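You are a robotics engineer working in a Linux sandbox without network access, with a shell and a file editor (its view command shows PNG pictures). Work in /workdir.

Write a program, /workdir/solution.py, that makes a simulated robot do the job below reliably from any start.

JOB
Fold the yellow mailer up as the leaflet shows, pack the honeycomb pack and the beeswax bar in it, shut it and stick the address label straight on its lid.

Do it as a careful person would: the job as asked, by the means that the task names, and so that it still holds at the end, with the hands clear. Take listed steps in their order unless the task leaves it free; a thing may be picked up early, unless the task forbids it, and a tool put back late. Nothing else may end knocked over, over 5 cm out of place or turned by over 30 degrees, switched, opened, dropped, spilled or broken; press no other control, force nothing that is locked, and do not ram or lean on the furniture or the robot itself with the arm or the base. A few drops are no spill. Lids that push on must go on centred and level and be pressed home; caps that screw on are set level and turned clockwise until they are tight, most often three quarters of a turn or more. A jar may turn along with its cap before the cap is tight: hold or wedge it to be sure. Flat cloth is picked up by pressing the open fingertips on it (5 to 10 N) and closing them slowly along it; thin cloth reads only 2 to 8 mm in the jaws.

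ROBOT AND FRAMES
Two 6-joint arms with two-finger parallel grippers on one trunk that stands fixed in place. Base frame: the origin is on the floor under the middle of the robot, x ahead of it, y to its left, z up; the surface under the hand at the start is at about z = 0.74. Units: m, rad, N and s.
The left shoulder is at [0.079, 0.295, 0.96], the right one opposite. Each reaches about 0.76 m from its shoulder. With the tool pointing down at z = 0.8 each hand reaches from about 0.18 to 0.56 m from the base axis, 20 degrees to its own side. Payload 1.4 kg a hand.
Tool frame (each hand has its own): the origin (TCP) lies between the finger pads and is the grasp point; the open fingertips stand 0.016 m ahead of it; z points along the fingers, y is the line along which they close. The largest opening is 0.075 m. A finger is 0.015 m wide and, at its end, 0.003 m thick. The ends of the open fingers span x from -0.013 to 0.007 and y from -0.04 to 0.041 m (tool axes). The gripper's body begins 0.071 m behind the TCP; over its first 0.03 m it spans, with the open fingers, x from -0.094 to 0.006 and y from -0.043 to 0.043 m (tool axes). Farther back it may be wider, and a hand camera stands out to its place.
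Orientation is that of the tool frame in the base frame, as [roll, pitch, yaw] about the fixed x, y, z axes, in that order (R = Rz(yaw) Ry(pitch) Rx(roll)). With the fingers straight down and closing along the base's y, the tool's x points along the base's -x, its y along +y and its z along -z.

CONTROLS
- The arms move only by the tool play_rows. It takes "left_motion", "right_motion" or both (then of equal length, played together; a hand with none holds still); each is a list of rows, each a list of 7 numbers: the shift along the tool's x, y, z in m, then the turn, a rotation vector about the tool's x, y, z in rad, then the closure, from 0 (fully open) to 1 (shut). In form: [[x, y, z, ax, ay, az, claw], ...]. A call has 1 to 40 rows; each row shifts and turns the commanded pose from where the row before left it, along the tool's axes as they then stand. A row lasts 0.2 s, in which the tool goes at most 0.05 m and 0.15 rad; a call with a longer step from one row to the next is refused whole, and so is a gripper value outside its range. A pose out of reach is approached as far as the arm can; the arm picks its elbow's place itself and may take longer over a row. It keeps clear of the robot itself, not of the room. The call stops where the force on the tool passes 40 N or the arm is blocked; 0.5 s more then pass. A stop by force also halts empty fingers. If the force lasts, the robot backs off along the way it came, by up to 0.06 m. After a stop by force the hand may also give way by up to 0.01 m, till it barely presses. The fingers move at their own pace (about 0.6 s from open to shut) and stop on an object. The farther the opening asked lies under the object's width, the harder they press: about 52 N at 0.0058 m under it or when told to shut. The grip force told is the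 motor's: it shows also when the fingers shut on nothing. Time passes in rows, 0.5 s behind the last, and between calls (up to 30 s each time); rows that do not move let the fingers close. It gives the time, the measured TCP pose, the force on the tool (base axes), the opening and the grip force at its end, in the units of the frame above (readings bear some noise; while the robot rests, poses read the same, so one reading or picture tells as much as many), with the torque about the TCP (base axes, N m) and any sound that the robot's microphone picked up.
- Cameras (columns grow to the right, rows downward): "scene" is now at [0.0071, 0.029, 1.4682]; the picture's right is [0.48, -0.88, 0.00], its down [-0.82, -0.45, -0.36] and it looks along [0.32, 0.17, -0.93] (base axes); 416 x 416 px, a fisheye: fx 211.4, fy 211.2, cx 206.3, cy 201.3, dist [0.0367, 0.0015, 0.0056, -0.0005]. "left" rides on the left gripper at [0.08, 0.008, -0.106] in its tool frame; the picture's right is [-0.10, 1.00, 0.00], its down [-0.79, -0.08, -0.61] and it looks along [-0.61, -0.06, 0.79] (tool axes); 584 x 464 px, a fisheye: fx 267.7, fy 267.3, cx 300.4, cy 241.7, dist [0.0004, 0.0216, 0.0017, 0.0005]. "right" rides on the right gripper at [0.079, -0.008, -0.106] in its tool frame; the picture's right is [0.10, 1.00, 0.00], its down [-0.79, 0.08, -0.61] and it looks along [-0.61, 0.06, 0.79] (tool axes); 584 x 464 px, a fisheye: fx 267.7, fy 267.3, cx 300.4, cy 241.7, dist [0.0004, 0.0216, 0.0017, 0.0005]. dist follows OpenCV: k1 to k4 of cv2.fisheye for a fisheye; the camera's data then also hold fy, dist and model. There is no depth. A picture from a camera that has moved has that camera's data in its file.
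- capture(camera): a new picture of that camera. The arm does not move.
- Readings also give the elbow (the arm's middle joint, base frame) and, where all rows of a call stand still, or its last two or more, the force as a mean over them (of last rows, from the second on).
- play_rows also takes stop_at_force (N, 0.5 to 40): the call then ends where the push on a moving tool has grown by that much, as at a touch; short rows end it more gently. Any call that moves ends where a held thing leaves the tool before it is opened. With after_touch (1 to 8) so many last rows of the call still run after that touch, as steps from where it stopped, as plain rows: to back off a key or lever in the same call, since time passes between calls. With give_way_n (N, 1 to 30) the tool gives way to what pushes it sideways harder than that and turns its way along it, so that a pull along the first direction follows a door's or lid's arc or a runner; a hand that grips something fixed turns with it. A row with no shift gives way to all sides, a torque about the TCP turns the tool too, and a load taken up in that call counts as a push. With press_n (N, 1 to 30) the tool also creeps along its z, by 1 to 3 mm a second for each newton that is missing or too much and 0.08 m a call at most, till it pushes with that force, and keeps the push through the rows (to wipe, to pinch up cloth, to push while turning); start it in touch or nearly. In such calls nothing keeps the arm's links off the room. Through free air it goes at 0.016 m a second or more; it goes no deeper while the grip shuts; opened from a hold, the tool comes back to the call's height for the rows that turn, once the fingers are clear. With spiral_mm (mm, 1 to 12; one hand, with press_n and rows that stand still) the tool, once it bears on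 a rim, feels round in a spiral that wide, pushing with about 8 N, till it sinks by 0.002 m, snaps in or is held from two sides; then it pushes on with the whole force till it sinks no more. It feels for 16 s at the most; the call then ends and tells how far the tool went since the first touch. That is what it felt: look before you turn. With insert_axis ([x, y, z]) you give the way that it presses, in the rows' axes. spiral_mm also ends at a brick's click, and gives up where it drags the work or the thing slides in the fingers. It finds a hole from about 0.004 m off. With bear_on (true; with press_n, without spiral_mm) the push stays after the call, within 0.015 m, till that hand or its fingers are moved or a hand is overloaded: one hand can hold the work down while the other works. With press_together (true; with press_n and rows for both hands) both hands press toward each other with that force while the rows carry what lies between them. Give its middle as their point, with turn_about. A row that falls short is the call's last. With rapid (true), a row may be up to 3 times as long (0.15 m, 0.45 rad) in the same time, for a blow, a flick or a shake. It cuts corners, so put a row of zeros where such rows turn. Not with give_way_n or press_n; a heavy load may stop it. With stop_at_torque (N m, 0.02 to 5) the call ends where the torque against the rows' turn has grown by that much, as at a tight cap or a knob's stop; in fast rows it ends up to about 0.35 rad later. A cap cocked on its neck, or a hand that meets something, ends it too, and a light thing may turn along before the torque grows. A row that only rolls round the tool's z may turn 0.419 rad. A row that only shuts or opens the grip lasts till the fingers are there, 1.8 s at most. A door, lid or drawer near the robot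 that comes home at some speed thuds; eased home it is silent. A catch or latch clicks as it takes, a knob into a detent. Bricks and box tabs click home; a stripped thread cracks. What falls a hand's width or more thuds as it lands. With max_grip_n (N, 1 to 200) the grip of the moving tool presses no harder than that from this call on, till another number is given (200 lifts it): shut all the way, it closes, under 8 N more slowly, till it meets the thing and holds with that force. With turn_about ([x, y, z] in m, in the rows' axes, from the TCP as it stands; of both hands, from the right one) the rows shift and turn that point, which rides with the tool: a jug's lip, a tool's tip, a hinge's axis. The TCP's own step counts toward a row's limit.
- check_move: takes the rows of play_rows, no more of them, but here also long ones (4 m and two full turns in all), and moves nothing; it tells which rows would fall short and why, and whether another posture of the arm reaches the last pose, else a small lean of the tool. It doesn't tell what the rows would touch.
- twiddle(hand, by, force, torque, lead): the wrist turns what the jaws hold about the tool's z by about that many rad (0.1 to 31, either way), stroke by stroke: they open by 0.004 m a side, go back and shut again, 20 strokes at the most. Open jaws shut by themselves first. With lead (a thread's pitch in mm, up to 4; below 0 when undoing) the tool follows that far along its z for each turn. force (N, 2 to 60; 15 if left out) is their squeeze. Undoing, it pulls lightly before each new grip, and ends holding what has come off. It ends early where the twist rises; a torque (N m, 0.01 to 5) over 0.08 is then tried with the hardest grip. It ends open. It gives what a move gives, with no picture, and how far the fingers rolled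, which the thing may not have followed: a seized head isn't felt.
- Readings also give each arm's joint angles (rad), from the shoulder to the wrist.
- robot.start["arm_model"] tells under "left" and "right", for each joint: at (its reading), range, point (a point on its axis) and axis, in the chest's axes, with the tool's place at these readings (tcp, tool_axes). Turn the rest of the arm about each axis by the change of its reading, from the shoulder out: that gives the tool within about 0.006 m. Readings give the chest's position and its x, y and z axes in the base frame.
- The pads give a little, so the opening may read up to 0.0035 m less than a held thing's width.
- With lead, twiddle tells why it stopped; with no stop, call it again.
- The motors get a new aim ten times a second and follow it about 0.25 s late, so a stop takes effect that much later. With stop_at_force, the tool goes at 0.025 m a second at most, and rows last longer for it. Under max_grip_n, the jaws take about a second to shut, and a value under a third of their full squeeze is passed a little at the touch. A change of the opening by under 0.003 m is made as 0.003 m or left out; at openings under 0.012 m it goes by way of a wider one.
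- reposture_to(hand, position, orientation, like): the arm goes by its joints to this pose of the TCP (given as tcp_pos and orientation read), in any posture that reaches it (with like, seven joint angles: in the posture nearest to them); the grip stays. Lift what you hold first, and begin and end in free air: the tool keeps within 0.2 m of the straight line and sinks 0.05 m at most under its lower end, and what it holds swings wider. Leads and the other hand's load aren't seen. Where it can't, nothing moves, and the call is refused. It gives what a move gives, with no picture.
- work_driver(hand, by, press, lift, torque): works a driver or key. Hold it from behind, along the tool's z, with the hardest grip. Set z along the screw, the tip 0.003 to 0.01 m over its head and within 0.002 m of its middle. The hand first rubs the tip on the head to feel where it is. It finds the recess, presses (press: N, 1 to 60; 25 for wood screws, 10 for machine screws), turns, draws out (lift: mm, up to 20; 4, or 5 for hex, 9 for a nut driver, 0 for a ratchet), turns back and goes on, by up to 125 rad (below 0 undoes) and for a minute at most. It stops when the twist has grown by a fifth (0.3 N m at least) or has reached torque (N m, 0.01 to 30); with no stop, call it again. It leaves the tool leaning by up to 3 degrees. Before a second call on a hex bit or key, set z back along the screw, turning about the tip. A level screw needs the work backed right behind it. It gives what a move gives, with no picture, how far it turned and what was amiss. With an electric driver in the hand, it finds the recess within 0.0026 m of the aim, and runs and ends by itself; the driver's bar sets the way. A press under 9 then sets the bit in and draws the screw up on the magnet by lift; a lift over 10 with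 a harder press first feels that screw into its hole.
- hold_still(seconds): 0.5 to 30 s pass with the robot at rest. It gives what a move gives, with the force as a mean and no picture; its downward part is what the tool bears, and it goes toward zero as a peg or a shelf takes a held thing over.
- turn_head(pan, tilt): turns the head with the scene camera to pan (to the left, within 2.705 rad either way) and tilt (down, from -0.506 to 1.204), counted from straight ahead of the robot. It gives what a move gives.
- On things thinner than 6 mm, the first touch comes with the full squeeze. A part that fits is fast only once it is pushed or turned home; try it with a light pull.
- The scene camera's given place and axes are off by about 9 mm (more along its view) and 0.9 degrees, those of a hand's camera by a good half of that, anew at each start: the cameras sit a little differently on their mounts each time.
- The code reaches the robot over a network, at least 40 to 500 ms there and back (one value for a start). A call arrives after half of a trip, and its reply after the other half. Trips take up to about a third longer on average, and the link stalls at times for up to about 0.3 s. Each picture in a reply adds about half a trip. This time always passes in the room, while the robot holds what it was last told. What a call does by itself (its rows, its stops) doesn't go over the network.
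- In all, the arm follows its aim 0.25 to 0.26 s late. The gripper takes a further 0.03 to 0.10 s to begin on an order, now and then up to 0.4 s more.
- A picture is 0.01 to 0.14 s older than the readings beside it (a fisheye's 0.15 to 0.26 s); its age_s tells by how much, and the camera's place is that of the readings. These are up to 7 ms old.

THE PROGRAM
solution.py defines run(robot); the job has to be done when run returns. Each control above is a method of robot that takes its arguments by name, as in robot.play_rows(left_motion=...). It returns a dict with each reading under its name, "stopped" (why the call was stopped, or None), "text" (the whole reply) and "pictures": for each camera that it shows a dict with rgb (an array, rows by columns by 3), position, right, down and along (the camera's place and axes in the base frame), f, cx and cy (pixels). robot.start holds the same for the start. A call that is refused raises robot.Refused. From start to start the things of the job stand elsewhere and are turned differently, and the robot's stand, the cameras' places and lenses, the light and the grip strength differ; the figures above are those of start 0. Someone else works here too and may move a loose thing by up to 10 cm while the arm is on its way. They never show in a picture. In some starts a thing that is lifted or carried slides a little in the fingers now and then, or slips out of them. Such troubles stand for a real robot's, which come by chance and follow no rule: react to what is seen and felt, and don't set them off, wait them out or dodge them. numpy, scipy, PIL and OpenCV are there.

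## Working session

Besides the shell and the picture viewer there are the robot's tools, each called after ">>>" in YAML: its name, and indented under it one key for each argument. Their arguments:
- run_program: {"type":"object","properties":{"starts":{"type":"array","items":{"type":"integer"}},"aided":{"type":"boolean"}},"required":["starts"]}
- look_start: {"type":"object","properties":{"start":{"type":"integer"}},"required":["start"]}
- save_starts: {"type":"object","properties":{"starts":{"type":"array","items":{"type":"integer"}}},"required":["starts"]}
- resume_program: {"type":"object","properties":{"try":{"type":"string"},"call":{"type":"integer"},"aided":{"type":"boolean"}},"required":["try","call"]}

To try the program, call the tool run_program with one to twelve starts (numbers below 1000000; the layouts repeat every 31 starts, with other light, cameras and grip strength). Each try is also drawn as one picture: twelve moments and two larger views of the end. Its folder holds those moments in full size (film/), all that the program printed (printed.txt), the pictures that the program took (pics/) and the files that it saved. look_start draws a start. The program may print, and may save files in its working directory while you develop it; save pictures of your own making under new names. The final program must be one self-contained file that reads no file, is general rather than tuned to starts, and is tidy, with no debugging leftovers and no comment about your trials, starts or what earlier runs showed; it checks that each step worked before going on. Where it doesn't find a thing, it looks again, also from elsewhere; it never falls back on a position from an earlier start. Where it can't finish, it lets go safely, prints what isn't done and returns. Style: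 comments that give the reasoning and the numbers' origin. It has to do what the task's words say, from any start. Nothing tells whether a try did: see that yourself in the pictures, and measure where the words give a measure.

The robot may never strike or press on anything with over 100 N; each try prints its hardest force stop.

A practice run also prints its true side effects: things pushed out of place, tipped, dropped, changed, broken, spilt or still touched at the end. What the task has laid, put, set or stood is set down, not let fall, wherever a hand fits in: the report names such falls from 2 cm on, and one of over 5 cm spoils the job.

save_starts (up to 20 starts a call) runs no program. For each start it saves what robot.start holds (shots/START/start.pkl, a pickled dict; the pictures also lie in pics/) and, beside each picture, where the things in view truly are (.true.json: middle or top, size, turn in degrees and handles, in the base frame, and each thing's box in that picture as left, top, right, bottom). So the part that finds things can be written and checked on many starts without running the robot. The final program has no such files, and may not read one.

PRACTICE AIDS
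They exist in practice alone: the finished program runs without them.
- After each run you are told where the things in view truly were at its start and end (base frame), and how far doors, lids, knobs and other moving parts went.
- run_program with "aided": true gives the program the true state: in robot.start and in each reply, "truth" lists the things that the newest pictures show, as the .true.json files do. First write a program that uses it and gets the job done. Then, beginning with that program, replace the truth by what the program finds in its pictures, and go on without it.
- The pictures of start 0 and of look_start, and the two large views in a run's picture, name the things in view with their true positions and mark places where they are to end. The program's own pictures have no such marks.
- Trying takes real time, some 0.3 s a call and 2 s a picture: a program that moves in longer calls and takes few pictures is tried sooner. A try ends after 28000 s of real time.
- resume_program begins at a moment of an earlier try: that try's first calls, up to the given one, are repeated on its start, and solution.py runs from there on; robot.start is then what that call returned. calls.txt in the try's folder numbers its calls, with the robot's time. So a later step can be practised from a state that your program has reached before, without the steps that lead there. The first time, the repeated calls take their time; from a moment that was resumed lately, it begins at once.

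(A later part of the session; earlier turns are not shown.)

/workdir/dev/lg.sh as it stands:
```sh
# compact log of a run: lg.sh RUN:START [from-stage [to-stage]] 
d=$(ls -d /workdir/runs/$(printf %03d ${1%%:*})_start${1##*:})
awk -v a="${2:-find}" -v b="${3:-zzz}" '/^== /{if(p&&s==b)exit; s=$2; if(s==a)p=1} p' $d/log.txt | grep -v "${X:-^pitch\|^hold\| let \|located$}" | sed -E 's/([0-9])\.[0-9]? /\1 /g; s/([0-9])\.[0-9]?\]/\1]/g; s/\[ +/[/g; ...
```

```bash
cd /workdir/dev; for s in 3 7; do echo "#### $s"; W=170 ./lg.sh 60:$s lr rr; done
```

```text
#### 3
== lr 554 224 514
165 touch r:[18 0 0] lag[-1 -4 5] F[-2 3 3] w0 g41
166 press r:[20 -0 -3] lag[-0 -5 -1] F[-0 0 20] w0 g41
169 touch l:[-223 -6 -0] lag[0 0 7] F[-1 2 7]
170 pushed l:[-214 -6 2] lag[3 0 2] F[-10 3 -1] w30 g5 r:[17 -0 -2] lag[-3 -5 -0] F[10 -4 19] w0 g42
171 cracked l:[-179 -2 53] lag[15 5 -0] F[-0 -0 -1]
174 touch l:[-222 -4 -0] lag[1 2 7] F[0 2 8]
175 pushed l:[-213 -6 2] lag[3 0 2] F[-10 2 -1] w30 g5 r:[16 -0 -2] lag[-3 -5 -0] F[10 -3 20] w0 g42
176 cracked l:[-192 -5 52] lag[2 1 -2] F[-4 0 0] w30 g1 Lo=3 Lt=32 Li=17
 look (424,75,-92) err(1.0,0.8,0.2) found0.94 moved(-1,-1,-0)
184 pinched r:[93 88 37] lag[-0 -4 0] F[-2 3 1] w2 g54 M(-1,-2,0)
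185 up r:[93 64 45] lag[-1 -5 -3] F[-2 2 6] w2 g54 M(-1,-2,1) back=30
188 pinched l:[-95 72 53] lag[-0 2 3] F[-1 -5 0] w2 g54 M(-1,-2,0)
192 up l:[-94 44 52] lag[0 -0 3] F[0 -3 12] w2 g54 M(-0,-2,-0) back=59
195 pinched r:[95 41 49] lag[0 -3 1] F[0 -0 2] w2 g54 M(-0,-2,-1)
199 up r:[95 18 34] lag[0 -5 -1] F[-0 -2 9] w2 g53 M(-0,-2,-0) back=89
200 bear r:[92 16 32] lag[-2 -6 -2] F[0 -0 10] w2 g54
 look (424,75,-91) err(-0.4,1.2,0.2) found0.80 moved(-1,-1,0)
203 (178, 47) l:[-184 -8 48] lag[-6 5 1] F[-4 2 -0] w0 g41 M(3,1,-0) Lt=42 Li=17 Rbe=91
204 (79, 73) l:[-78 -9 79] lag[0 4 6] F[-1 -0 3] M(3,1,-1) Lo=64 Lt=71 Li=14
205 (73, 15) l:[-69 -5 22] lag[3 8 7] F[-0 -1 2] M(4,0,-0) Lfe=90 Lo=90 Lt=99 Li=55
206 shut l:[-91 -5 18] lag[3 8 8] F[0 -2 16] w8 g54 M(4,1,-1) back=87 Lt=71 Li=109
 >> heard: click, click
208 wiped l:[-91 -0 10] lag[2 13 6] F[0 -4 7] w9 g4 M(4,1,-1) Lt=82 Li=98
 states [5 0 -349 -431 -309 -197]
 look (425,71,-91) err(-0.7,1.3,-0.3) found0.90 moved(4,0,1)
215 done M(1,-1,0) front=88 Rbe=88
== rr 688 283 655
218 pinched l:[-93 -17 38] lag[1 2 4] F[-0 -2 1] w8 g54 M(1,-2,0)
219 carried l:[-88 -13 40] lag[5 6 6] F[2 2 1] w8 g54 M(8,4,0) tilt2
220 bear l:[-86 -16 38] lag[8 3 4] F[1 2 13] w8 g54 M(9,2,-1) tilt1
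 look (417,171,-91) err(-0.9,3.0,0.6) found0.64 moved(9,2,-1) Li90/98
223 touch r:[223 -10 -2] lag[-0 -3 5] F[0 -1 6] M(1,-2,-0) tilt1
224 pushed r:[213 -8 0] lag[-3 -1 2] F[11 -2 0] w30 g4 l:[-90 -21 38] lag[12 4 4] F[-6 2 11] w8 g54 M(1,-2,-0) tilt1
225 cracked r:[196 -7 49] lag[1 -0 -3] F[7 -4 1] w30 g2 M(0,-2,0) tilt1 Ro=6 Rt=27 Ri=15
 look (418,172,-90) err(-0.4,2.1,0.2) found0.63 moved(-0,-3,0)
230 (178, 47) r:[177 -15 48] lag[-0 -1 1] F[-0 0 -1] w0 g41 M(-0,-2,0) tilt1
231 (79, 73) r:[80 -17 74] lag[1 -3 1] F[3 -2 1] M(-0,-2,0)
232 (73, 15) r:[73 -17 17] lag[0 -3 2] F[-2 1 1] M(-0,-2,-0)
233 shut r:[93 -16 12] lag[-0 -2 2] F[1 -2 0] w2 g54 M(-0,-2,-0)
235 wiped r:[96 -11 3] lag[1 2 -0] F[-0 -7 12] w2 g9 M(-1,-3,0) front=91
237 shut r:[93 -13 11] lag[-1 0 3] F[-4 2 3] w2 g54 M(-1,-3,0)
239 wiped r:[95 -9 6] lag[1 4 2] F[2 -9 17] w2 g9 M(-1,-3,0)
241 shut r:[92 -12 12] lag[-1 1 4] F[-2 1 2] w2 g54 M(-1,-3,0) Rbe=85
243 wiped r:[96 -8 7] lag[1 5 3] F[2 -10 19] w2 g9 M(-1,-2,1)
 states [5 -27 0 110]
 look (417,174,-89) err(-0.2,2.5,0.2) found0.91 moved(-1,-3,1) Rt0/9
RETRY None {'right outer': 0, 'right top': 0, 'right inner': 0}
253 pinched l:[-92 -20 37] lag[2 -0 3] F[0 -0 0] w8 g54 M(3,-2,-0) Rfe=89 Rbe=83
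254 carried l:[-92 -18 38] lag[2 1 4] F[0 2 -0] w8 g54 M(3,0,0)
255 bear l:[-90 -21 36] lag[3 -1 2] F[-2 1 10] w8 g54 M(3,-0,0)
 look (414,177,-90) err(0.1,1.3,0.4) found0.66 moved(3,-1,0) Rt0/9
258 touch r:[224 -10 -2] lag[0 -3 5] F[0 0 8] Rt=6
259 pushed r:[212 -8 -0] lag[-4 -1 1] F[5 6 0] w30 g4 l:[-90 -20 36] lag[6 -1 2] F[-8 3 10] w9 g54 Ri=-2
260 cracked r:[191 -8 50] lag[-3 -1 -1] F[6 -5 2] w30 g2 Ro=7 Rt=33 Ri=14
 look (414,177,-90) err(0.2,1.1,0.3) found0.60 moved(-0,-1,-1)
265 (178, 47) r:[194 -13 39] lag[16 0 -8] F[7 -0 0] w0 g41 M(-3,-1,0) Lt=84 Li=96 Rt=34 Ri=13
266 (79, 73) r:[77 -14 78] lag[-1 -0 5] F[3 -2 3] M(-3,-0,0) Rbe=88 Ro=68 Rt=71 Ri=10
267 (73, 15) r:[69 -10 24] lag[-3 3 9] F[0 -0 4] M(-3,-0,0) Rbe=90 Ro=90 Rt=99 Ri=53
268 shut r:[91 -10 19] lag[-2 3 9] F[-4 2 8] w8 g54 M(-2,-0,0) front=88 Rt=74 Ri=106
 >> heard: click, click
270 wiped r:[94 -3 6] lag[-0 10 2] F[0 -7 12] w9 g9 M(-2,-0,0) Rt=83 Ri=98
 states [5 0 -39 -134]
 look (415,179,-89) err(-0.6,2.5,-0.2) found0.91 moved(-2,-1,0)
277 done M(1,-3,0) back=89
#### 7
== lr 522 215 492
158 touch r:[19 4 0] lag[-0 -1 5] F[4 -4 8]
159 press r:[21 3 -3] lag[1 -1 -1] F[1 0 23]
162 touch l:[-224 -6 -3] lag[-0 0 5] F[-0 -1 16]
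163 pushed l:[-215 -6 -1] lag[1 0 -0] F[-10 -1 3] w30 g4 r:[18 3 -2] lag[-1 -1 -0] F[9 -2 20]
164 cracked l:[-195 -5 47] lag[-0 1 -5] F[-4 2 -0] w30 g2 Lo=3 Lt=32 Li=16
 look (419,68,-91) err(0.8,-0.5,-0.2) found0.91 moved(-1,1,0)
172 pinched r:[95 92 37] lag[1 -0 0] F[0 -0 1] w2 g52
173 up r:[95 68 47] lag[0 -2 -1] F[1 -1 11] w2 g51 back=30
176 pinched l:[-96 70 47] lag[-2 -0 -1] F[-1 -4 0] w2 g51 Lbe=90
180 up l:[-94 42 45] lag[-0 -2 -3] F[-0 -2 12] w2 g50 M(-1,-1,0) back=60
183 pinched r:[95 45 47] lag[0 0 -1] F[3 -3 1] w2 g51
187 up r:[94 21 33] lag[0 -1 -2] F[-1 -0 6] w2 g51 back=90
188 bear r:[92 20 30] lag[-2 -2 -4] F[3 -2 12] w2 g51 Rbe=92
 look (418,69,-91) err(0.0,-0.6,0.1) found0.79 moved(-1,-1,1)
191 (178, 47) l:[-183 -9 44] lag[-5 4 -3] F[-3 2 -0] Lo=5 Lt=42 Li=13
192 (79, 73) l:[-78 -10 75] lag[0 3 2] F[-2 0 4] Lo=71 Lt=70 Li=12
193 (73, 15) l:[-71 -8 19] lag[1 5 4] F[0 0 4] front=86 Lo=90 Lt=97 Li=58
194 shut l:[-93 -7 16] lag[0 6 6] F[-1 -9 19] w8 g49 M(2,1,0) Lt=73 Li=107
 >> heard: click, click
196 wiped l:[-94 -2 6] lag[-0 12 2] F[-0 -8 12] w9 g9 M(2,1,0) Lt=82 Li=99
 states [5 0 -386 -481 -349 -214]
 look (418,66,-89) err(-0.3,-0.8,-0.1) found0.92 moved(2,1,1) Lt90/81
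203 done front=88 Rbe=89
== rr 644 269 624
206 pinched l:[-97 -19 33] lag[-2 1 -0] F[-1 -2 1] w8 g51 M(-2,-0,-1)
207 carried l:[-93 -17 33] lag[1 2 -0] F[1 2 0] w8 g51 M(3,2,-0) tilt1
208 bear l:[-91 -20 31] lag[3 -0 -2] F[-2 -2 18] w9 g50 M(3,1,-0)
 look (401,162,-90) err(0.2,-0.4,0.1) found0.57 moved(3,1,-0)
211 touch r:[223 -7 -2] lag[-0 -0 5] F[1 -2 10]
212 pushed r:[215 -7 -0] lag[-2 -0 1] F[7 4 1] w30 g5 l:[-91 -21 31] lag[6 -0 -2] F[-9 -2 16] w9 g51
213 cracked r:[197 -6 47] lag[2 0 -5] F[7 -3 1] w30 g2 Rt=30 Ri=16
 look (401,162,-90) err(0.1,-0.3,0.2) found0.53 moved(-0,1,0)
218 (178, 47) r:[200 -11 32] lag[22 2 -14] F[10 -0 2] M(-5,1,1) Lt=84 Li=97 Rt=24 Ri=13
219 (79, 73) r:[79 -12 75] lag[0 1 2] F[3 -1 3] M(-5,1,1) Ro=66 Rt=73
220 (73, 15) r:[68 -8 19] lag[-4 5 4] F[-1 0 3] w26 g1 M(-5,2,1) Ro=90 Rt=99 Ri=57
221 shut r:[91 -8 16] lag[-3 5 6] F[-1 -1 8] w8 g51 M(-5,2,1) Rfe=90 Rt=74 Ri=106
 >> heard: click, click
223 wiped r:[93 -1 2] lag[-1 13 -1] F[-1 -5 12] w9 g8 M(-4,2,1) Rt=82 Ri=98
 states [5 0 -34 -131]
 look (401,165,-90) err(0.7,0.9,-0.1) found0.85 moved(-3,0,-0)
230 done
```

```bash
cd /workdir/dev; for s in 2 27; do echo "#### $s"; W=170 ./lg.sh 60:$s rr rr; done
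```

```text
#### 2
== rr 666 291 649
224 pinched l:[-95 -21 35] lag[-1 -1 1] F[-1 -2 1] w8 g57
225 carried l:[-95 -16 35] lag[-1 3 1] F[0 3 2] w8 g57 M(-2,6,-0) tilt1
226 bear l:[-93 -21 33] lag[0 -1 -0] F[-5 0 13] w8 g57 M(-1,4,0) Lo=90 Lt=84 Li=97
 look (419,5,-90) err(0.2,-0.4,0.2) found0.55 moved(-0,4,0)
229 touch r:[224 -7 -0] lag[0 -0 7] F[0 -1 16]
230 pushed r:[217 -6 2] lag[0 0 0] F[9 -2 0] w30 g4 l:[-88 -23 34] lag[5 -0 0] F[-13 -2 14] w8 g57 M(2,0,-0)
231 cracked r:[181 -1 51] lag[-13 5 -4] F[1 1 -1] M(10,-2,-1) Lt=82 Li=99
234 touch r:[221 -7 1] lag[-2 -0 9] F[0 -0 20] M(10,-2,-1)
235 pushed r:[188 -4 8] lag[-28 3 3] F[0 -1 0] l:[-70 -22 34] lag[24 0 0] F[-3 -1 5] w8 g57 M(23,-1,-1) tilt2 Ro=-4
236 cracked r:[187 -1 51] lag[-7 5 -6] F[3 0 -4] M(25,2,-1) tilt5 Rw=4 Ro=-2
 look (419,-16,-90) err(-2.0,1.9,1.4) found0.55 moved(21,-0,-1) Lt90/82 Li90/99 Rt10/-0
241 (178, 47) r:[188 -6 43] lag[10 7 -3] F[4 0 -1] w0 g44 M(-12,0,0) Ro=0 Rt=27 Ri=20
242 (79, 73) r:[84 -8 73] lag[5 5 0] F[9 -3 8] w50 g1 M(-16,2,1) Rw=2 Ro=42 Rt=86 Ri=15
243 (73, 15) r:[73 -7 19] lag[0 6 4] F[-0 -0 5] M(-24,4,2) Lt=84 Li=97 Rfe=118 Rbe=96 Ro=4 Rt=143 Ri=13
244 shut r:[88 -5 18] lag[-5 8 8] F[-4 -5 19] w17 g56 M(-24,4,2) Rfe=112 Rbe=92 Ro=-0 Rt=159 Ri=-6
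245 shut r:[88 -6 16] lag[-6 7 8] F[-4 -4 17] w18 g57 M(-24,4,2) Rfe=115
246 shut r:[87 -5 16] lag[-7 8 8] F[-4 -4 17] w16 g57 M(-23,4,2) Rbe=95 Ri=-2
 states [5 -31 0 -38]
 look (422,11,-88) err(2.0,1.4,0.2) found0.87 moved(-25,2,1) Ro52/8 Rt42/90 Ri66/3
 spot scene feeder (671,-243,93) score0.63 found1.00 
 spot scene label (624,-247,94) score0.82 found1.00 err(-3.6,4.1,1.1)
RETRY None {'right outer': 52, 'right top': 42, 'right inner': 66}
 states [5 -30 0 -36]
 look (422,11,-88) err(0.8,1.6,0.2) found0.86 moved(-2,-1,-0) Ro52/8 Rt42/90 Ri66/3
 spot scene feeder (671,-243,93) score0.63 found1.00 
 spot scene label (624,-247,94) score0.83 found1.00 err(-3.6,4.1,1.0)
RETRY the mailer is not where it was {'right outer': 52, 'right top': 42, 'right inner': 66}
 states [5 -30 0 -35]
 look (422,11,-88) err(0.7,1.6,0.2) found0.86 moved(-1,-2,-0) Ro52/8 Rt42/90 Ri66/3
 spot scene feeder (671,-243,92) score0.63 found1.00 
 spot scene label (624,-247,94) score0.83 found1.00 err(-3.6,4.1,1.0)
RETRY the mailer is not where it was {'right outer': 52, 'right top': 42, 'right inner': 66}
 states [5 -31 0 -36]
 look (422,11,-88) err(0.8,1.6,0.2) found0.86 moved(-1,-2,-0) Ro52/8 Rt42/90 Ri66/3
 spot scene feeder (671,-243,93) score0.63 found1.00 
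 spot scene label (624,-247,94) score0.83 found1.00 err(-3.7,4.1,1.0)
RETRY the mailer is not where it was {'right outer': 52, 'right top': 42, 'right inner': 66}
FAILED Unfinished(Upset('the mailer is not where it was'))

#### 27
== rr 685 279 651
214 pinched l:[-93 -20 32] lag[1 -0 -1] F[-0 -1 0] w8 g60 M(3,1,0)
215 carried l:[-93 -18 32] lag[1 2 -1] F[0 3 -0] w8 g60 M(3,4,1)
216 bear l:[-89 -22 31] lag[5 -2 -3] F[-2 -1 6] w8 g60 M(5,2,1)
 look (402,190,-89) err(1.1,-0.9,-0.0) found0.60 moved(5,2,1) Lt90/81 Li90/100
219 touch r:[222 -6 -2] lag[-1 0 5] F[1 -3 6]
220 pushed r:[214 -7 2] lag[-2 -0 4] F[12 -4 1] w30 g4 l:[-92 -21 31] lag[8 -2 -2] F[-9 -1 5] w8 g60
221 cracked r:[175 0 51] lag[-19 7 -0] F[1 -1 -0] M(4,0,-0)
224 touch r:[221 -7 0] lag[-2 -0 8] F[-0 1 8] M(4,0,-0)
225 pushed r:[180 2 9] lag[-37 9 9] F[1 -2 0] l:[-79 -22 31] lag[22 -2 -2] F[-2 -0 6] w8 g60 M(15,-3,-2) tilt2
226 cracked r:[181 -1 50] lag[-13 5 -4] F[5 -2 -2] M(15,-2,-1) tilt3 Rw=2
 look (399,174,-90) err(-3.4,1.5,0.2) found0.52 moved(15,-2,-1) Lt90/80 Li90/100 Rt10/-0
231 (178, 47) r:[176 -15 48] lag[-1 -1 1] F[-1 2 -3] w0 g46 M(2,-2,-0) tilt1
232 (79, 73) r:[78 -15 74] lag[-0 -1 1] F[2 -2 1] M(1,-1,-0) tilt1
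233 (73, 15) r:[70 -14 18] lag[-2 -0 3] F[-1 0 0] tilt1
234 shut r:[93 -14 10] lag[-1 -0 0] F[-6 3 0] w2 g60 M(-2,-2,-1)
236 wiped r:[95 -8 3] lag[0 5 -0] F[-2 -5 12] w2 g10 M(-4,-0,1) front=91 Rfe=89
238 shut r:[92 -11 11] lag[-1 2 3] F[-4 3 4] w2 g59 M(-4,-0,1)
240 wiped r:[94 -5 4] lag[0 8 0] F[2 -8 13] w2 g5 M(-4,0,1)
242 shut r:[91 -11 11] lag[-3 2 3] F[-4 3 2] w2 g60 M(-4,-0,0)
244 wiped r:[94 -5 5] lag[0 8 1] F[1 -9 15] w2 g5 M(-5,-0,0)
 states [5 -27 0 108]
 look (401,184,-90) err(0.3,0.4,-0.3) found0.84 moved(-7,-0,-0) Lt90/80 Li90/100
RETRY None {'right outer': 0, 'right top': 0, 'right inner': 0}
254 pinched l:[-94 -20 33] lag[-0 -0 -0] F[0 -2 0] w8 g60 M(2,-0,0)
255 carried l:[-94 -18 32] lag[0 1 -1] F[1 3 3] w8 g60 M(3,1,0)
256 bear l:[-90 -22 31] lag[3 -2 -2] F[-3 -0 8] w8 g60 M(5,0,1)
 look (400,190,-89) err(0.8,-0.7,0.1) found0.60 moved(5,0,1) Lt90/80 Li90/100
259 touch r:[221 -6 -2] lag[-2 0 5] F[2 -3 6]
260 pushed r:[214 -6 -0] lag[-2 0 1] F[8 3 0] w30 g4 l:[-92 -21 31] lag[7 -2 -2] F[-8 -3 8] w8 g60
261 cracked r:[195 -6 48] lag[0 0 -3] F[5 -0 0] w30 g2 Ro=2 Rt=31 Ri=18
 look (400,190,-89) err(-0.3,-0.6,-0.3) found0.54 moved(-0,1,0) Lt90/81 Li90/100
266 (178, 47) r:[195 -11 36] lag[17 2 -10] F[6 -1 2] w0 g46 M(-3,1,1) Rt=31 Ri=17
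267 (79, 73) r:[73 -12 78] lag[-5 1 5] F[2 -3 3] w50 g1 M(-3,1,1) Ro=77 Rt=58 Ri=14
268 (73, 15) r:[70 -9 22] lag[-2 4 7] F[-0 -0 4] w26 g2 M(-3,1,1) Rfe=90 Ro=90 Rt=99 Ri=53
269 shut r:[92 -10 17] lag[-1 3 7] F[-2 2 9] w8 g60 M(-3,1,1) Rt=74 Ri=106
 >> heard: click, click
271 wiped r:[95 -0 2] lag[1 13 -1] F[1 -6 10] w9 g6 M(-2,1,1) Rt=84 Ri=97
 states [5 0 -32 -132]
 look (398,192,-89) err(-0.1,1.0,-0.4) found0.83 moved(-2,-1,0) Lt90/81 Li90/98
278 done Li=98
```

```bash
cd /workdir/dev; for s in 2 3 7 8 10 19 27; do echo "#### $s"; W=150 ./lg.sh 60:$s find zzz | grep -A3 "touch [lr]:\[-\?\(2[12][0-9]\|15[0-9]\) " | grep "touch\|pushed\|cracked" | sed -E 's/ [lr]:\[[^]]*\] lag[^w]*w[0-9]+ g[0-9]+( M[^ ]*)?( tilt[0-9]+)?$//' | cut -c1-110; done
```

```text
#### 2
82 touch r:[154 82 -0] lag[0 0 7] F[3 -2 12]
83 pushed r:[144 83 1] lag[-3 1 1] F[11 -4 1] w30 g4
84 cracked r:[133 84 36] lag[-1 2 -5] F[5 1 0] w30 g2 Rbe=39
143 touch l:[-155 82 -2] lag[-0 0 5] F[0 5 8] M(-5,6,-0)
144 pushed l:[-148 82 -0] lag[-1 0 1] F[-10 2 0] w30 g5
145 cracked l:[-135 84 37] lag[-0 2 -1] F[-7 -5 1] w30 g2 M(-5,7,-1) Lbe=45
176 touch l:[-224 -7 -2] lag[-0 0 5] F[0 4 11]
177 pushed l:[-214 -7 0] lag[2 -0 1] F[-8 -3 0] w30 g4
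178 cracked l:[-196 -6 49] lag[-1 0 -3] F[-4 -4 0] w30 g2 Lo=4 Lt=29 Li=16
229 touch r:[224 -7 -0] lag[0 -0 7] F[0 -1 16]
230 pushed r:[217 -6 2] lag[0 0 0] F[9 -2 0] w30 g4
231 cracked r:[181 -1 51] lag[-13 5 -4] F[1 1 -1] M(10,-2,-1) Lt=82 Li=99
234 touch r:[221 -7 1] lag[-2 -0 9] F[0 -0 20] M(10,-2,-1)
235 pushed r:[188 -4 8] lag[-28 3 3] F[0 -1 0] l:[-70 -22 34] lag[24 0 0] F[-3 -1 5] w8 g57 M(23,-1,-1) tilt2 
236 cracked r:[187 -1 51] lag[-7 5 -6] F[3 0 -4] M(25,2,-1) tilt5 Rw=4 Ro=-2
#### 3
70 touch r:[153 80 -1] lag[-1 -1 6] F[1 -3 6]
71 pushed r:[143 81 0] lag[-4 -0 1] F[11 -5 0] w30 g4 l:[-66 29 -0] lag[3 -0 0] F[-6 2 20]
72 cracked r:[130 81 37] lag[-4 -0 -2] F[7 -4 2] w30 g2 Rbe=44
131 touch l:[-154 82 -0] lag[0 0 7] F[-1 -5 6]
132 pushed l:[-143 83 2] lag[4 1 3] F[-9 -8 0] w30 g5 r:[50 18 -3] lag[-4 -6 -0] F[8 -0 21] w0 g41 Lbe=2
133 cracked l:[-114 85 38] lag[19 3 -2] F[-1 -6 0] Lbe=10
136 touch l:[-152 82 -0] lag[2 0 7] F[0 -2 7] Lbe=6
137 pushed l:[-141 82 2] lag[6 0 2] F[-9 3 1] w30 g5 r:[49 18 -2] lag[-5 -7 0] F[10 -0 19] w0 g41 Lbe=10
138 cracked l:[-116 85 37] lag[18 3 -4] F[-0 7 -1] w30 g1 Lbe=62
169 touch l:[-223 -6 -0] lag[0 0 7] F[-1 2 7]
170 pushed l:[-214 -6 2] lag[3 0 2] F[-10 3 -1] w30 g5
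171 cracked l:[-179 -2 53] lag[15 5 -0] F[-0 -0 -1]
174 touch l:[-222 -4 -0] lag[1 2 7] F[0 2 8]
175 pushed l:[-213 -6 2] lag[3 0 2] F[-10 2 -1] w30 g5
176 cracked l:[-192 -5 52] lag[2 1 -2] F[-4 0 0] w30 g1 Lo=3 Lt=32 Li=17
223 touch r:[223 -10 -2] lag[-0 -3 5] F[0 -1 6] M(1,-2,-0) tilt1
224 pushed r:[213 -8 0] lag[-3 -1 2] F[11 -2 0] w30 g4
225 cracked r:[196 -7 49] lag[1 -0 -3] F[7 -4 1] w30 g2 M(0,-2,0) tilt1 Ro=6 Rt=27 Ri=15
258 touch r:[224 -10 -2] lag[0 -3 5] F[0 0 8] Rt=6
259 pushed r:[212 -8 -0] lag[-4 -1 1] F[5 6 0] w30 g4 l:[-90 -20 36] lag[6 -1 2] F[-8 3 10] w9 g54 Ri=-2
260 cracked r:[191 -8 50] lag[-3 -1 -1] F[6 -5 2] w30 g2 Ro=7 Rt=33 Ri=14
#### 7
68 touch r:[155 81 -2] lag[1 -0 5] F[1 -2 9]
69 pushed r:[144 82 0] lag[-2 0 1] F[8 5 3] w30 g4 l:[-65 28 -0] lag[4 -1 0] F[-6 2 21]
70 cracked r:[131 83 38] lag[-3 1 -1] F[6 -5 1] w30 g2 Rbe=44
129 touch l:[-155 81 -2] lag[-1 -0 5] F[0 2 12] M(-5,5,0)
130 pushed l:[-148 81 -0] lag[-1 -0 0] F[-10 2 3] w30 g5 r:[52 24 -3] lag[-2 -0 -1] F[6 -0 16] M(-5,5,0)
131 cracked l:[-138 82 33] lag[-3 0 -6] F[-7 0 1] w30 g3 M(-5,5,0) Lbe=39
162 touch l:[-224 -6 -3] lag[-0 0 5] F[-0 -1 16]
163 pushed l:[-215 -6 -1] lag[1 0 -0] F[-10 -1 3] w30 g4 r:[18 3 -2] lag[-1 -1 -0] F[9 -2 20]
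164 cracked l:[-195 -5 47] lag[-0 1 -5] F[-4 2 -0] w30 g2 Lo=3 Lt=32 Li=16
211 touch r:[223 -7 -2] lag[-0 -0 5] F[1 -2 10]
212 pushed r:[215 -7 -0] lag[-2 -0 1] F[7 4 1] w30 g5
213 cracked r:[197 -6 47] lag[2 0 -5] F[7 -3 1] w30 g2 Rt=30 Ri=16
#### 8
107 touch r:[155 82 -1] lag[1 0 6] F[-0 2 10]
108 pushed r:[144 82 0] lag[-2 0 0] F[12 -4 1] w30 g4
109 cracked r:[133 83 35] lag[-1 1 -4] F[1 9 2] w30 g2 Rbe=40
168 touch l:[-155 82 -0] lag[-1 0 7] F[-0 -3 11] M(-3,4,0)
169 pushed l:[-148 82 1] lag[-0 0 0] F[-9 -1 2] w30 g4
170 cracked l:[-137 83 36] lag[-2 1 -5] F[-7 -0 1] w30 g3 M(-3,4,0) Lbe=40
201 touch l:[-224 -7 -1] lag[-0 0 6] F[-0 1 19]
202 pushed l:[-215 -7 1] lag[1 -0 -0] F[-9 4 -1] w30 g4
203 cracked l:[-196 -5 49] lag[-1 1 -6] F[-5 3 -1] w30 g1 Lo=5 Lt=29 Li=16
250 touch r:[225 -8 -2] lag[1 -1 5] F[0 -0 10] M(-1,1,-0)
251 pushed r:[213 -7 -0] lag[-3 -0 1] F[5 5 3] w30 g4
252 cracked r:[199 -7 46] lag[4 -0 -6] F[9 -4 1] w30 g2 Ro=7 Rt=20 Ri=15
285 touch r:[224 -9 -2] lag[0 -2 5] F[1 0 9]
286 pushed r:[214 -7 -0] lag[-2 -0 0] F[12 -4 1] w30 g4
287 cracked r:[194 -7 47] lag[-0 -0 -4] F[8 -6 2] w30 g2 Ro=5 Rt=31 Ri=15
#### 10
52 touch r:[153 81 -1] lag[-1 -0 7] F[-1 5 9]
53 pushed r:[144 81 1] lag[-3 -0 1] F[12 -6 -0] w30 g4
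54 cracked r:[130 82 39] lag[-4 0 -2] F[8 -7 3] w30 g2 Rbe=45
113 touch l:[-155 82 0] lag[-1 0 8] F[0 5 12] M(-3,3,-0)
114 pushed l:[-147 82 2] lag[0 0 1] F[-10 -6 1] w30 g5
115 cracked l:[-134 83 39] lag[0 1 -3] F[-6 2 0] w30 g3 M(-3,3,-0) Lbe=42
146 touch l:[-225 -7 -0] lag[-1 -0 7] F[-0 0 16]
147 pushed l:[-215 -8 2] lag[1 -1 0] F[-9 -0 -1] w30 g4
148 cracked l:[-195 -8 51] lag[-0 -1 -4] F[-3 0 -0] w30 g2 Lo=4 Lt=30 Li=16
195 touch r:[223 -8 -2] lag[-1 -1 5] F[-0 1 11]
196 pushed r:[214 -7 -0] lag[-2 -0 0] F[11 -4 2] w30 g4
197 cracked r:[196 -7 49] lag[2 -0 -3] F[7 -5 2] w30 g2 Ro=5 Rt=27 Ri=15
230 touch r:[224 -9 -2] lag[0 -2 5] F[1 -0 11] M(2,0,-0) Rt=0 Ri=6
231 pushed r:[214 -8 -0] lag[-2 -1 0] F[11 -3 1] w30 g4 l:[-91 -20 34] lag[2 -1 0] F[-9 -3 11] w8 g59 M(2,0,-0
232 cracked r:[184 -3 47] lag[-10 3 -5] F[2 -1 -1] M(3,1,0) Ro=8 Rt=20 Ri=36
235 touch r:[223 -8 -2] lag[-0 -1 5] F[3 -1 13] M(4,1,0) Ro=-0 Rt=0 Ri=6
236 pushed r:[215 -7 0] lag[-2 -0 1] F[10 1 2] w30 g5 l:[-89 -20 34] lag[4 -1 0] F[-12 -3 11] w8 g59 M(4,1,0) 
237 cracked r:[182 -2 47] lag[-12 4 -5] F[3 -2 -0] M(4,2,1) Ro=8 Rt=21 Ri=38
#### 19
61 touch r:[153 80 -1] lag[-0 -1 6] F[1 -3 9]
62 pushed r:[143 80 1] lag[-3 -1 1] F[8 4 2] w30 g4
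63 cracked r:[133 80 35] lag[-1 -1 -5] F[5 -1 1] w30 g3 Rbe=39
122 touch l:[-156 81 -1] lag[-1 -0 6] F[-2 -3 12] M(-4,4,1)
123 pushed l:[-148 81 -0] lag[-0 -0 0] F[-9 7 4] w30 g4
124 cracked l:[-134 82 37] lag[-0 -0 -3] F[-8 -6 3] w30 g2 M(-4,5,0) Lbe=44
155 touch l:[-224 -8 -2] lag[-0 -1 5] F[-0 -1 17]
156 pushed l:[-215 -7 -0] lag[1 -0 -0] F[-9 3 5] w30 g3
157 cracked l:[-195 -7 47] lag[-0 -0 -6] F[-4 0 0] w30 g2 Lt=33 Li=18
197 touch r:[223 -8 -1] lag[-0 -1 6] F[1 -2 11]
198 pushed r:[214 -8 0] lag[-2 -1 0] F[8 3 2] w30 g4
199 cracked r:[195 -8 48] lag[0 -1 -5] F[4 -0 0] w30 g2 Ro=2 Rt=31 Ri=16
228 touch
#### 27
72 touch r:[154 82 -2] lag[-0 0 6] F[1 -0 6]
73 pushed r:[145 83 -0] lag[-1 1 1] F[12 -6 0] w30 g4
74 cracked r:[132 83 36] lag[-2 1 -2] F[8 -5 1] w30 g2 Rbe=43
133 touch l:[-154 81 -0] lag[-0 -0 7] F[-1 -1 13] M(-2,3,0)
134 pushed l:[-145 82 2] lag[1 0 0] F[-9 4 3] w30 g5
135 cracked l:[-134 82 38] lag[0 0 -4] F[-6 -1 1] w30 g2 M(-2,3,0) Lbe=41
166 touch l:[-224 -6 -1] lag[-0 0 7] F[-0 -1 16]
167 pushed l:[-215 -7 1] lag[1 -0 0] F[-8 -2 2] w30 g3
168 cracked l:[-195 -6 50] lag[-0 0 -5] F[-4 0 -0] w30 g2 Lo=2 Lt=30 Li=18
219 touch r:[222 -6 -2] lag[-1 0 5] F[1 -3 6]
220 pushed r:[214 -7 2] lag[-2 -0 4] F[12 -4 1] w30 g4
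221 cracked r:[175 0 51] lag[-19 7 -0] F[1 -1 -0] M(4,0,-0)
224 touch r:[221 -7 0] lag[-2 -0 8] F[-0 1 8] M(4,0,-0)
225 pushed
226 cracked r:[181 -1 50] lag[-13 5 -4] F[5 -2 -2] M(15,-2,-1) tilt3 Rw=2
259 touch r:[221 -6 -2] lag[-2 0 5] F[2 -3 6]
260 pushed r:[214 -6 -0] lag[-2 0 1] F[8 3 0] w30 g4
261 cracked r:[195 -6 48] lag[0 0 -3] F[5 -0 0] w30 g2 Ro=2 Rt=31 Ri=18
```

```bash
cd /workdir/dev; for s in 27 8 3 7 10 19; do echo "#### $s"; W=170 ./lg.sh 60:$s label | grep -v "touch\|press\|look (" | head -$([ $s = 27 ] && echo 40 || echo 12); done
```

```text
#### 27
== label 1136 467 1094
 spot scene feeder (363,-212,88) score0.63 found0.91 err(-0.6,0.7,-1.4)
 spot scene label (318,-213,88) score0.82 found1.00 err(-3.1,0.4,-1.2)
peel 1 55
 spot right label (318,-214,269) score0.84 found0.97 err(-3.1,-0.4,-0.3)
379 shut r:[282 -93 90] lag[-1 -1 0] F[-0 0 -0] w0 g46 M(-1,-2,0)
380 peeled r:[281 -104 165] lag[-2 -2 0] F[-0 -0 -1] w0 g46 M(-1,-2,0)
 held [2 66 3 -23] found0.09 [411 46 862] ([(0.321), (-0.2135), 0.815], (-90.3), 0)
RETRY the label is not in the hand
 spot scene feeder (363,-213,88) score0.76 found0.88 err(-0.8,0.7,-1.3)
 spot scene label (318,-213,89) score0.82 found1.00 err(-3.1,0.3,-0.9)
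peel 1 55
 spot right label (318,-214,269) score0.84 found0.98 err(-3.1,-0.3,-0.3)
389 shut r:[282 -92 92] lag[-1 -0 2] F[-0 0 -0] w0 g44 M(-1,-2,0)
390 peeled r:[281 -103 165] lag[-1 -1 0] F[0 0 -1] w0 g44 M(-1,-2,0)
 held [0 57 13 -25] found0.16 [402 53 869] ([(0.321), (-0.2135), 0.815], (-90.3), 0)
RETRY the label is not in the hand
 spot scene feeder (363,-213,89) score0.76 found0.91 err(-0.7,0.5,-1.2)
 spot scene label (318,-213,89) score0.82 found1.00 err(-3.1,0.3,-0.9)
peel 1 55
 spot right label (317,-213,270) score0.82 found0.97 err(-3.7,0.9,-0.0)
399 shut r:[280 -94 91] lag[-1 -1 1] F[0 -0 0] w0 g20 M(-1,-2,0)
400 peeled r:[280 -105 166] lag[-2 -2 1] F[-0 0 -2] w0 g22 M(-1,-2,0)
 held [-0 58 14 -27] found0.18 [403 51 869] ([(0.321), (-0.2135), 0.815], (-90.3), 0)
RETRY the label is not in the hand
 spot scene feeder (363,-213,89) score0.76 found0.91 err(-0.6,0.5,-1.1)
 spot scene label (318,-213,89) score0.82 found1.00 err(-3.1,0.4,-1.0)
peel 1 55
 spot right label (317,-213,270) score0.82 found0.98 err(-3.8,0.6,-0.1)
409 shut r:[282 -94 91] lag[0 -1 2] F[-0 0 0] w0 g17 M(-1,-2,0)
410 peeled r:[281 -103 167] lag[-1 -1 1] F[1 0 -2] w0 g17 M(-1,-2,0)
 held [0 58 13 -25] found0.16 [403 51 871] ([(0.321), (-0.2135), 0.815], (-90.3), 0)
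RETRY the label is not in the hand
FAILED Unfinished('the label could not be taken')

#### 8
== label 1289 502 1224
 spot scene feeder (372,-179,106) score0.65 found0.88 err(-0.6,3.9,-0.4)
 spot scene label (330,-193,106) score0.83 found1.00 err(-2.0,1.8,-0.2)
peel 1 65
 spot right label (330,-196,287) score0.79 found0.93 err(-2.0,-0.5,0.1)
405 shut r:[273 -78 89] lag[-0 0 -0] F[-0 -0 0] w0 g8 M(-1,-2,-0)
406 peeled r:[276 -90 162] lag[-0 -0 -2] F[-0 0 -2] w0 g8 M(-1,-2,-0)
 held [4 67 -0 4] found0.88 [405 45 847] ([(0.405), (0.0485), 0.847], (-90.3), 45)
409 laid r:[15 -26 70] lag[-0 0 -1] F[0 1 0] w0 g8 M(-1,-3,-0)
414 back r:[16 -63 71] lag[0 -0 -3] F[-3 1 -0] M(-1,-3,-0)
 spot scene label (387,54,-91) score0.70 found1.00 err(-3.1,0.5,-0.2)
435 done M(-1,-2,0)
#### 3
== label 1139 470 1098
 spot scene feeder (486,-221,99) score0.65 found0.97 err(3.4,0.6,-0.4)
 spot scene label (441,-229,99) score0.83 found1.00 err(1.0,-0.1,-0.2)
peel 1 45
 spot right label (439,-229,280) score0.86 found0.97 err(-1.4,-0.3,0.5)
382 shut r:[305 -2 86] lag[1 -3 -2] F[-1 0 -0] w0 g54 M(0,-4,0)
383 peeled r:[305 -8 166] lag[-0 0 0] F[-0 1 -2] w0 g54 M(0,-4,0)
 held [8 67 -0 4] found0.85 [438 44 852] ([(0.4404), (0.0511), 0.853], (-91.6), 45)
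386 laid r:[11 -25 73] lag[-1 0 2] F[-0 0 1] w0 g54 M(-0,-4,0)
391 back r:[10 -62 73] lag[-2 0 -1] F[-2 1 -1] M(-0,-4,0)
 spot scene label (428,58,-91) score0.76 found1.00 err(-0.7,-0.0,0.4)
412 done M(1,-4,0)
#### 7
== label 998 413 971
 spot scene feeder (390,-247,103) score0.66 found0.88 err(2.7,2.2,-1.3)
 spot scene label (345,-260,104) score0.84 found1.00 err(-1.4,0.7,-0.4)
peel 1 55
 spot right label (345,-262,285) score0.85 found0.97 err(-1.6,-1.5,0.1)
331 shut r:[348 -78 89] lag[1 0 0] F[-0 0 -0] w0 g11 M(-1,-2,0)
332 peeled r:[350 -89 163] lag[1 -1 -1] F[0 1 -2] w0 g12 M(-1,-2,0)
 held [3 65 0 3] found0.85 [412 54 850] ([(0.4137), (0.0593), 0.851], (-89.3), 44)
335 laid r:[17 -26 71] lag[0 -1 -0] F[-0 0 2] w0 g12 M(-1,-2,0)
340 back r:[16 -61 72] lag[-0 -0 -2] F[-3 0 -1] M(-1,-2,0)
 spot scene label (400,62,-89) score0.70 found0.95 err(-1.3,-0.5,-0.0)
361 done M(-1,-2,-0)
#### 10
== label 1183 486 1154
 spot scene feeder (435,-237,105) score0.65 found0.88 err(4.9,3.8,-0.3)
 spot scene label (389,-249,104) score0.86 found1.00 err(0.5,1.6,-0.6)
peel 1 45
 spot right label (390,-250,285) score0.86 found0.98 err(0.9,1.4,0.1)
397 shut r:[338 -19 84] lag[1 -3 -4] F[-0 -0 -0] w0 g13 M(0,-3,-0)
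398 peeled r:[341 -25 161] lag[1 -0 -4] F[-1 -0 -2] w0 g12 M(0,-3,-0)
 held [5 63 0 3] found0.86 [396 57 850] ([(0.3987), (0.0597), 0.85], (-89.9), 45)
401 laid r:[15 -24 70] lag[0 -1 -0] F[-0 0 3] w0 g12 M(0,-3,-0)
406 back r:[16 -59 70] lag[1 -1 -4] F[1 0 -2] M(1,-3,-0)
 spot scene label (384,64,-91) score0.73 found1.00 err(-2.5,1.4,-0.5)
427 done M(0,-2,0)
#### 19
== label 983 396 956
 spot scene feeder (433,-337,99) score0.67 found0.89 err(1.6,1.8,-1.2)
 spot scene label (387,-346,100) score0.83 found1.00 err(-3.0,1.1,-0.3)
peel 1 45
 spot right label (388,-347,280) score0.85 found0.98 err(-1.8,0.3,-0.3)
315 shut r:[422 -54 87] lag[-0 -4 -1] F[-0 -6 5] w0 g12 M(0,-4,0)
316 peeled r:[423 -60 166] lag[-0 -0 0] F[-0 0 -2] w0 g12 M(0,-4,0)
 held [-0 67 -0 4] found0.82 [419 54 851] ([(0.42), (0.0528), 0.851], (-87.6), 45)
319 laid r:[20 -27 72] lag[-1 -1 1] F[-0 0 2] w0 g12 M(0,-4,0)
324 back r:[19 -64 73] lag[-1 -1 -2] F[-2 2 -1] M(0,-4,0)
 spot scene label (406,51,-88) score0.71 found0.95 err(0.1,0.1,1.0)
345 done M(-0,-4,0)
```

```bash
cd /workdir/dev; W=170 ./lg.sh 60:10 close close; ls /workdir/runs/060_start27 /workdir/runs/060_start27/pics | head -40; ls /workdir/runs/060_start27/pics | tail -12
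```

```text
== close 999 404 978
321 touch r:[95 4 57] lag[-0 -0 5] F[6 -3 10] w0 g45 M(-0,-2,0)
322 press r:[98 1 52] lag[2 -3 -3] F[3 0 23] w0 g44 M(-0,-2,0)
close (-5, 25)
325 lead (29, 92) [0 0 0] l:[-9 -26 143] lag[-4 4 2] F[0 0 4] M(-1,-2,0) back=91 lid=24 tuck=97
326 lead (38, 106) [2 -2 0] l:[-7 -36 121] lag[-5 1 2] F[0 -0 4] M(-1,-2,0) lid=34 tuck=107
330 soft l:[-9 -27 84] lag[-4 -0 3] F[-1 0 3] w0 g41 M(-1,-2,0) lid=72 tuck=60
335 lead (48, 68) [0 0 0] l:[-7 -60 124] lag[-2 1 4] F[-1 0 2] M(-1,-2,0) lid=45 tuck=67
336 lead (50, 80) [1 -0 0] l:[-7 -59 111] lag[-3 0 2] F[-1 -3 2] M(-1,-2,-0) lid=48 tuck=79
337 lead (51, 92) [2 -0 0] l:[-7 -54 103] lag[-5 0 2] F[-2 -4 1] M(-1,-2,0) lid=50 tuck=91
338 lead (52, 105) [4 -0 0] l:[-7 -46 97] lag[-6 1 2] F[-3 -6 1] w72 g1 M(-1,-1,-0) lid=52 tuck=105
339 lead (53, 113) [5 -1 0] l:[-7 -44 92] lag[-7 0 1] F[-2 -6 2] w72 g1 M(-1,-1,-0) lid=54 tuck=110
340 lead (55, 117) [6 -0 0] l:[-6 -43 88] lag[-8 -0 1] F[-2 -7 1] w72 g1 M(-1,-1,-0) lid=56 tuck=114
341 lead (60, 118) [7 0 0] l:[-4 -40 81] lag[-6 2 3] F[-2 -1 2] w72 g1 M(-1,-2,0) back=90 lid=58 tuck=120
342 lead (65, 119) [6 -1 0] l:[-2 -38 73] lag[-4 6 4] F[1 -2 2] w72 g2 M(-1,-2,0) tuck=124
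343 lead (69, 119) [5 -4 0] l:[-1 -38 66] lag[-1 9 5] F[-1 -1 2] w72 g1 M(-1,-2,0) lid=60
344 down l:[-4 9 80] lag[0 9 7] F[-0 -0 3] w71 g2 M(-1,-2,0) lid=63 tuck=101
347 home l:[-6 4 71] lag[-1 11 11] F[-3 -2 24] w71 g6 M(-1,-2,0)
 MOVED pack [(0.3915), (0.1079), 0.756] 1 -> [(0.3845), (0.11), 0.756] 0 0
 MOVED bar [(0.3923), (0.0348), 0.753] 1 -> [(0.3843), (0.037), 0.753] 1 0
shut? 283.88965 476.99332
 look (386,77,-90) err(0.9,1.8,0.3) found0.89 moved(-4,-10,-1) Rt90/82
RETRY the lid has sprung up again ()
352 touch r:[93 2 57] lag[-2 -2 5] F[4 -2 10] w0 g45 M(-1,-2,-0) back=91 lid=43 tuck=70
353 press r:[96 -0 52] lag[0 -5 -3] F[2 -1 24] w0 g44 M(-1,-2,0)
close (-5, 25)
356 lead (54.0, 68) [0 0 0] l:[-7 -69 111] lag[-2 -1 4] F[0 -0 2] M(-1,-2,0) lid=46 tuck=76
357 lead (54.0, 80) [1 1 0] l:[-6 -63 104] lag[-3 -2 3] F[-1 -2 0] M(-1,-2,-0) tuck=86
358 lead (54.0, 92) [2 1 0] l:[-6 -54 98] lag[-4 0 3] F[-1 -4 1] M(-1,-1,-0) tuck=99
359 lead (54.0, 105) [3 0 0] l:[-5 -44 95] lag[-4 3 4] F[-1 -5 1] M(-1,-1,-0) tuck=110
360 lead (54.0, 113) [4 -2 0] l:[-5 -40 94] lag[-4 6 5] F[-1 -4 1] M(-1,-1,-0) tuck=115
361 lead (55, 117) [4 -4 0] l:[-5 -38 91] lag[-4 7 5] F[-1 -2 0] M(-1,-1,-0) tuck=118
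362 lead (60, 118) [4 -6 0] l:[-4 -40 84] lag[-3 9 6] F[-0 -2 2] M(-1,-1,-0) lid=50 tuck=120
363 lead (65, 119) [4 -8 0] l:[-4 -41 75] lag[-3 10 7] F[-1 -2 2] w72 g1 M(-1,-2,0) lid=55
364 lead (69, 119) [3 -9 0] l:[-4 -42 68] lag[-2 11 7] F[-1 -1 3] M(-1,-2,-0) lid=58
365 down l:[-6 5 79] lag[-1 4 6] F[-0 -0 2] w72 g2 M(-1,-2,0) lid=67 tuck=87
368 home l:[-8 -5 62] lag[-3 1 1] F[0 2 6] w72 g2 M(-1,-2,-0) lid=85 tuck=61
shut? 330.1832 503.60822
 look (386,78,-89) err(-0.1,2.4,-0.3) found0.92 moved(-2,-2,0)
RETRY the lid has sprung up again ()
373 touch r:[93 3 57] lag[-2 -1 5] F[4 -0 9] w0 g45 M(-2,-2,-0) lid=51 tuck=63
374 press r:[96 1 52] lag[0 -3 -2] F[2 -1 23] w0 g44 M(-2,-2,-0)
close (-5, 25)
377 lead (54.0, 68) [0 0 0] l:[-7 -68 110] lag[-2 -1 3] F[0 -0 3] M(-2,-2,-0) tuck=67
378 lead (54.0, 80) [1 0 0] l:[-6 -63 103] lag[-2 -1 2] F[0 -0 0] M(-2,-3,-0) lid=52 tuck=79
379 lead (54.0, 92) [2 1 0] l:[-6 -55 98] lag[-4 -0 2] F[-0 -5 1] M(-2,-2,-0) tuck=93
380 lead (54.0, 105) [3 0 0] l:[-6 -47 93] lag[-4 0 2] F[-3 -6 1] w71 g1 M(-2,-2,-0) tuck=107
381 lead (54.0, 113) [4 -0 0] l:[-5 -41 92] lag[-4 2 3] F[0 -1 1] w71 g2 M(-2,-2,-0) tuck=115
382 lead (55, 117) [4 -1 0] l:[-5 -40 90] lag[-5 2 3] F[-0 -4 2] w71 g2 M(-2,-2,-0) lid=55 tuck=117
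383 lead (60, 118) [4 -1 0] l:[-5 -41 81] lag[-5 3 4] F[-0 -0 1] w71 g1 M(-2,-1,-0) lid=59 tuck=120
384 lead (65, 119) [5 -2 0] l:[-4 -42 73] lag[-4 4 4] F[-1 -3 3] w71 g1 M(-2,-2,0) back=89 lid=64
385 lead (69, 119) [4 -3 0] l:[-4 -42 67] lag[-4 5 5] F[-1 -2 2] w71 g1 M(-2,-2,0) lid=67
386 down l:[-8 1 76] lag[-3 0 3] F[-0 -2 2] w71 g1 M(-2,-2,0) lid=72 tuck=101
389 home l:[-12 -14 57] lag[-7 -7 -3] F[0 1 3] M(-3,-5,-1) back=91 lid=91 tuck=89
shut? 317.94653 131.74054
 look (384,82,-90) err(0.3,2.5,-0.4) found0.87 moved(-4,-4,-0)
392 done M(-0,-3,0)
/workdir/runs/060_start27:
calls.txt
film
film.png
log.txt
pics
plan.pkl
printed.txt
rec.pkl
solution.py
state_bring.pkl
state_close.pkl
state_find.pkl
state_front.pkl
state_label.pkl
state_lbe.pkl
state_lfe.pkl
state_lr.pkl
state_lw.pkl
state_pack.pkl
state_rbe.pkl
state_rfe.pkl
state_rr.pkl
state_rw.pkl
state_tuck.pkl
views.pkl

/workdir/runs/060_start27/pics:
000_left.json
000_left.png
000_right.json
000_right.png
000_scene.json
000_scene.png
007_scene.json
007_scene.png
010_left.json
010_left.png
012_left.json
012_left.png
547_scene.json
547_scene.png
548_scene.json
548_scene.png
550_right.json
550_right.png
558_scene.json
558_scene.png
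559_left.json
559_left.png
562_scene.json
562_scene.png
```

```bash
cd /workdir/runs/060_start27; tail -75 calls.txt | head -40 | cut -c1-150; ls pics | grep right | tail -12 | tr '\n' ' '; cat pics/550_right.json | head -50 | tr -d '\n ' | cut -c1-900; cat /workdir/dev/lib.py /workdir/dev/dry2.py
```

```text
453 1107.8 s play_rows
454 1108.7 s play_rows
455 1109.6 s play_rows
456 1110.8 s play_rows
457 1112.1 s play_rows
458 1113.0 s play_rows
459 1114.7 s play_rows
460 1116.9 s play_rows
461 1120.9 s play_rows
462 1125.0 s play_rows
463 1127.1 s play_rows
464 1130.1 s play_rows
465 1130.3 s capture
466 1136.4 s play_rows
467 1136.6 s capture
468 1137.3 s capture
469 1144.5 s play_rows
470 1144.7 s capture
471 1147.0 s play_rows
472 1148.6 s play_rows
473 1149.8 s play_rows
474 1152.1 s play_rows
475 1155.8 s play_rows
476 1158.6 s play_rows
477 1164.9 s play_rows
478 1165.2 s capture
479 1165.6 s capture
480 1172.0 s play_rows
481 1177.0 s play_rows
482 1177.2 s capture
483 1177.9 s capture
484 1184.2 s play_rows
485 1184.4 s capture
486 1186.7 s play_rows
487 1188.0 s play_rows
488 1189.1 s play_rows
489 1191.5 s play_rows
490 1195.2 s play_rows
491 1198.0 s play_rows
492 1204.2 s play_rows
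131_right.json 131_right.png 133_right.json 133_right.png 505_right.json 505_right.png 520_right.json 520_right.png 535_right.json 535_right.png 550_right.json 550_right.png {"position":[0.2028,-0.2963,0.9622],"right":[-0.8279,-0.0829,-0.5547],"down":[-0.3738,0.8189,0.4356],"along":[0.4182,0.568,-0.709],"f":267.7,"cx":300.4,"cy":241.7,"fy":267.3,"dist":[0.0004,0.0216,0.0017,0.0005],"model":"fisheye","age_s":0.24}
import pickle,json,glob,sys,time,numpy as np,cv2
from PIL import Image
for _f in('p_core.py','p_box.py','p_see.py','p_plan.py'): exec(compile(open('/workdir/dev/'+_f).read(),_f,'exec'))
from util import sheet,truth,start,load
np.set_printoptions(precision=1,suppress=True,linewidth=170)
def rawview(p): return View(p,np.array(p['position']),Rotation.from_matrix(np.c_[p['right'],p['down'],p['along']]).as_matrix())
def draw(v,*things,k=2,crop=None):
    im=cv2.resize(v.lens['rgb'],None,fx=k,fy=k,interpolation=cv2.INTER_CUBIC)
    for t in things:
        mix,at,n=v.outline(t.bodies())
        for a in at: cv2.circle(im,tuple(np.int32(((a+.5)*k-.5)*16)),12,(255,0,0),-1,cv2.LINE_AA,4)
    return im if crop is None else im[crop[1]*k:crop[3]*k,crop[0]*k:crop[2]*k]
def wrap(a,m=360): return (a+m/2)%m-m/2
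"""dry2.py RUN:START FROM TO : run stages kinematically from a saved state (looks are stubbed)"""
from stubs import *
S=loadsol();r,st=sys.argv[1].split(':');d=f'/workdir/runs/{int(r):03d}_start{st}';f=fake(S,st)
raw=pickle.load(open(f'{d}/state_{sys.argv[2]}.pkl','rb'));L=S.Loader(io.BytesIO(zlib.decompress(raw['data'])));L.robot=S.Spy(f);job=L.load()['job'];S.Dev.job=job;f.load(job)
for h,a in job.arms.items(): f.r.update({h+'_tcp_pos':list(a.p),h+'_orientation':list(Rot.from_matrix(a.R).as_euler('xyz'))})
stub(S,f);N=S.NAMES
for name,(_,g) in list(zip(N,job.steps()))[N.index(sys.argv[2]):N.index(sys.argv[3])+1]: job.tag=name;S.print('==',name);g()
finish(S,job,f)
```

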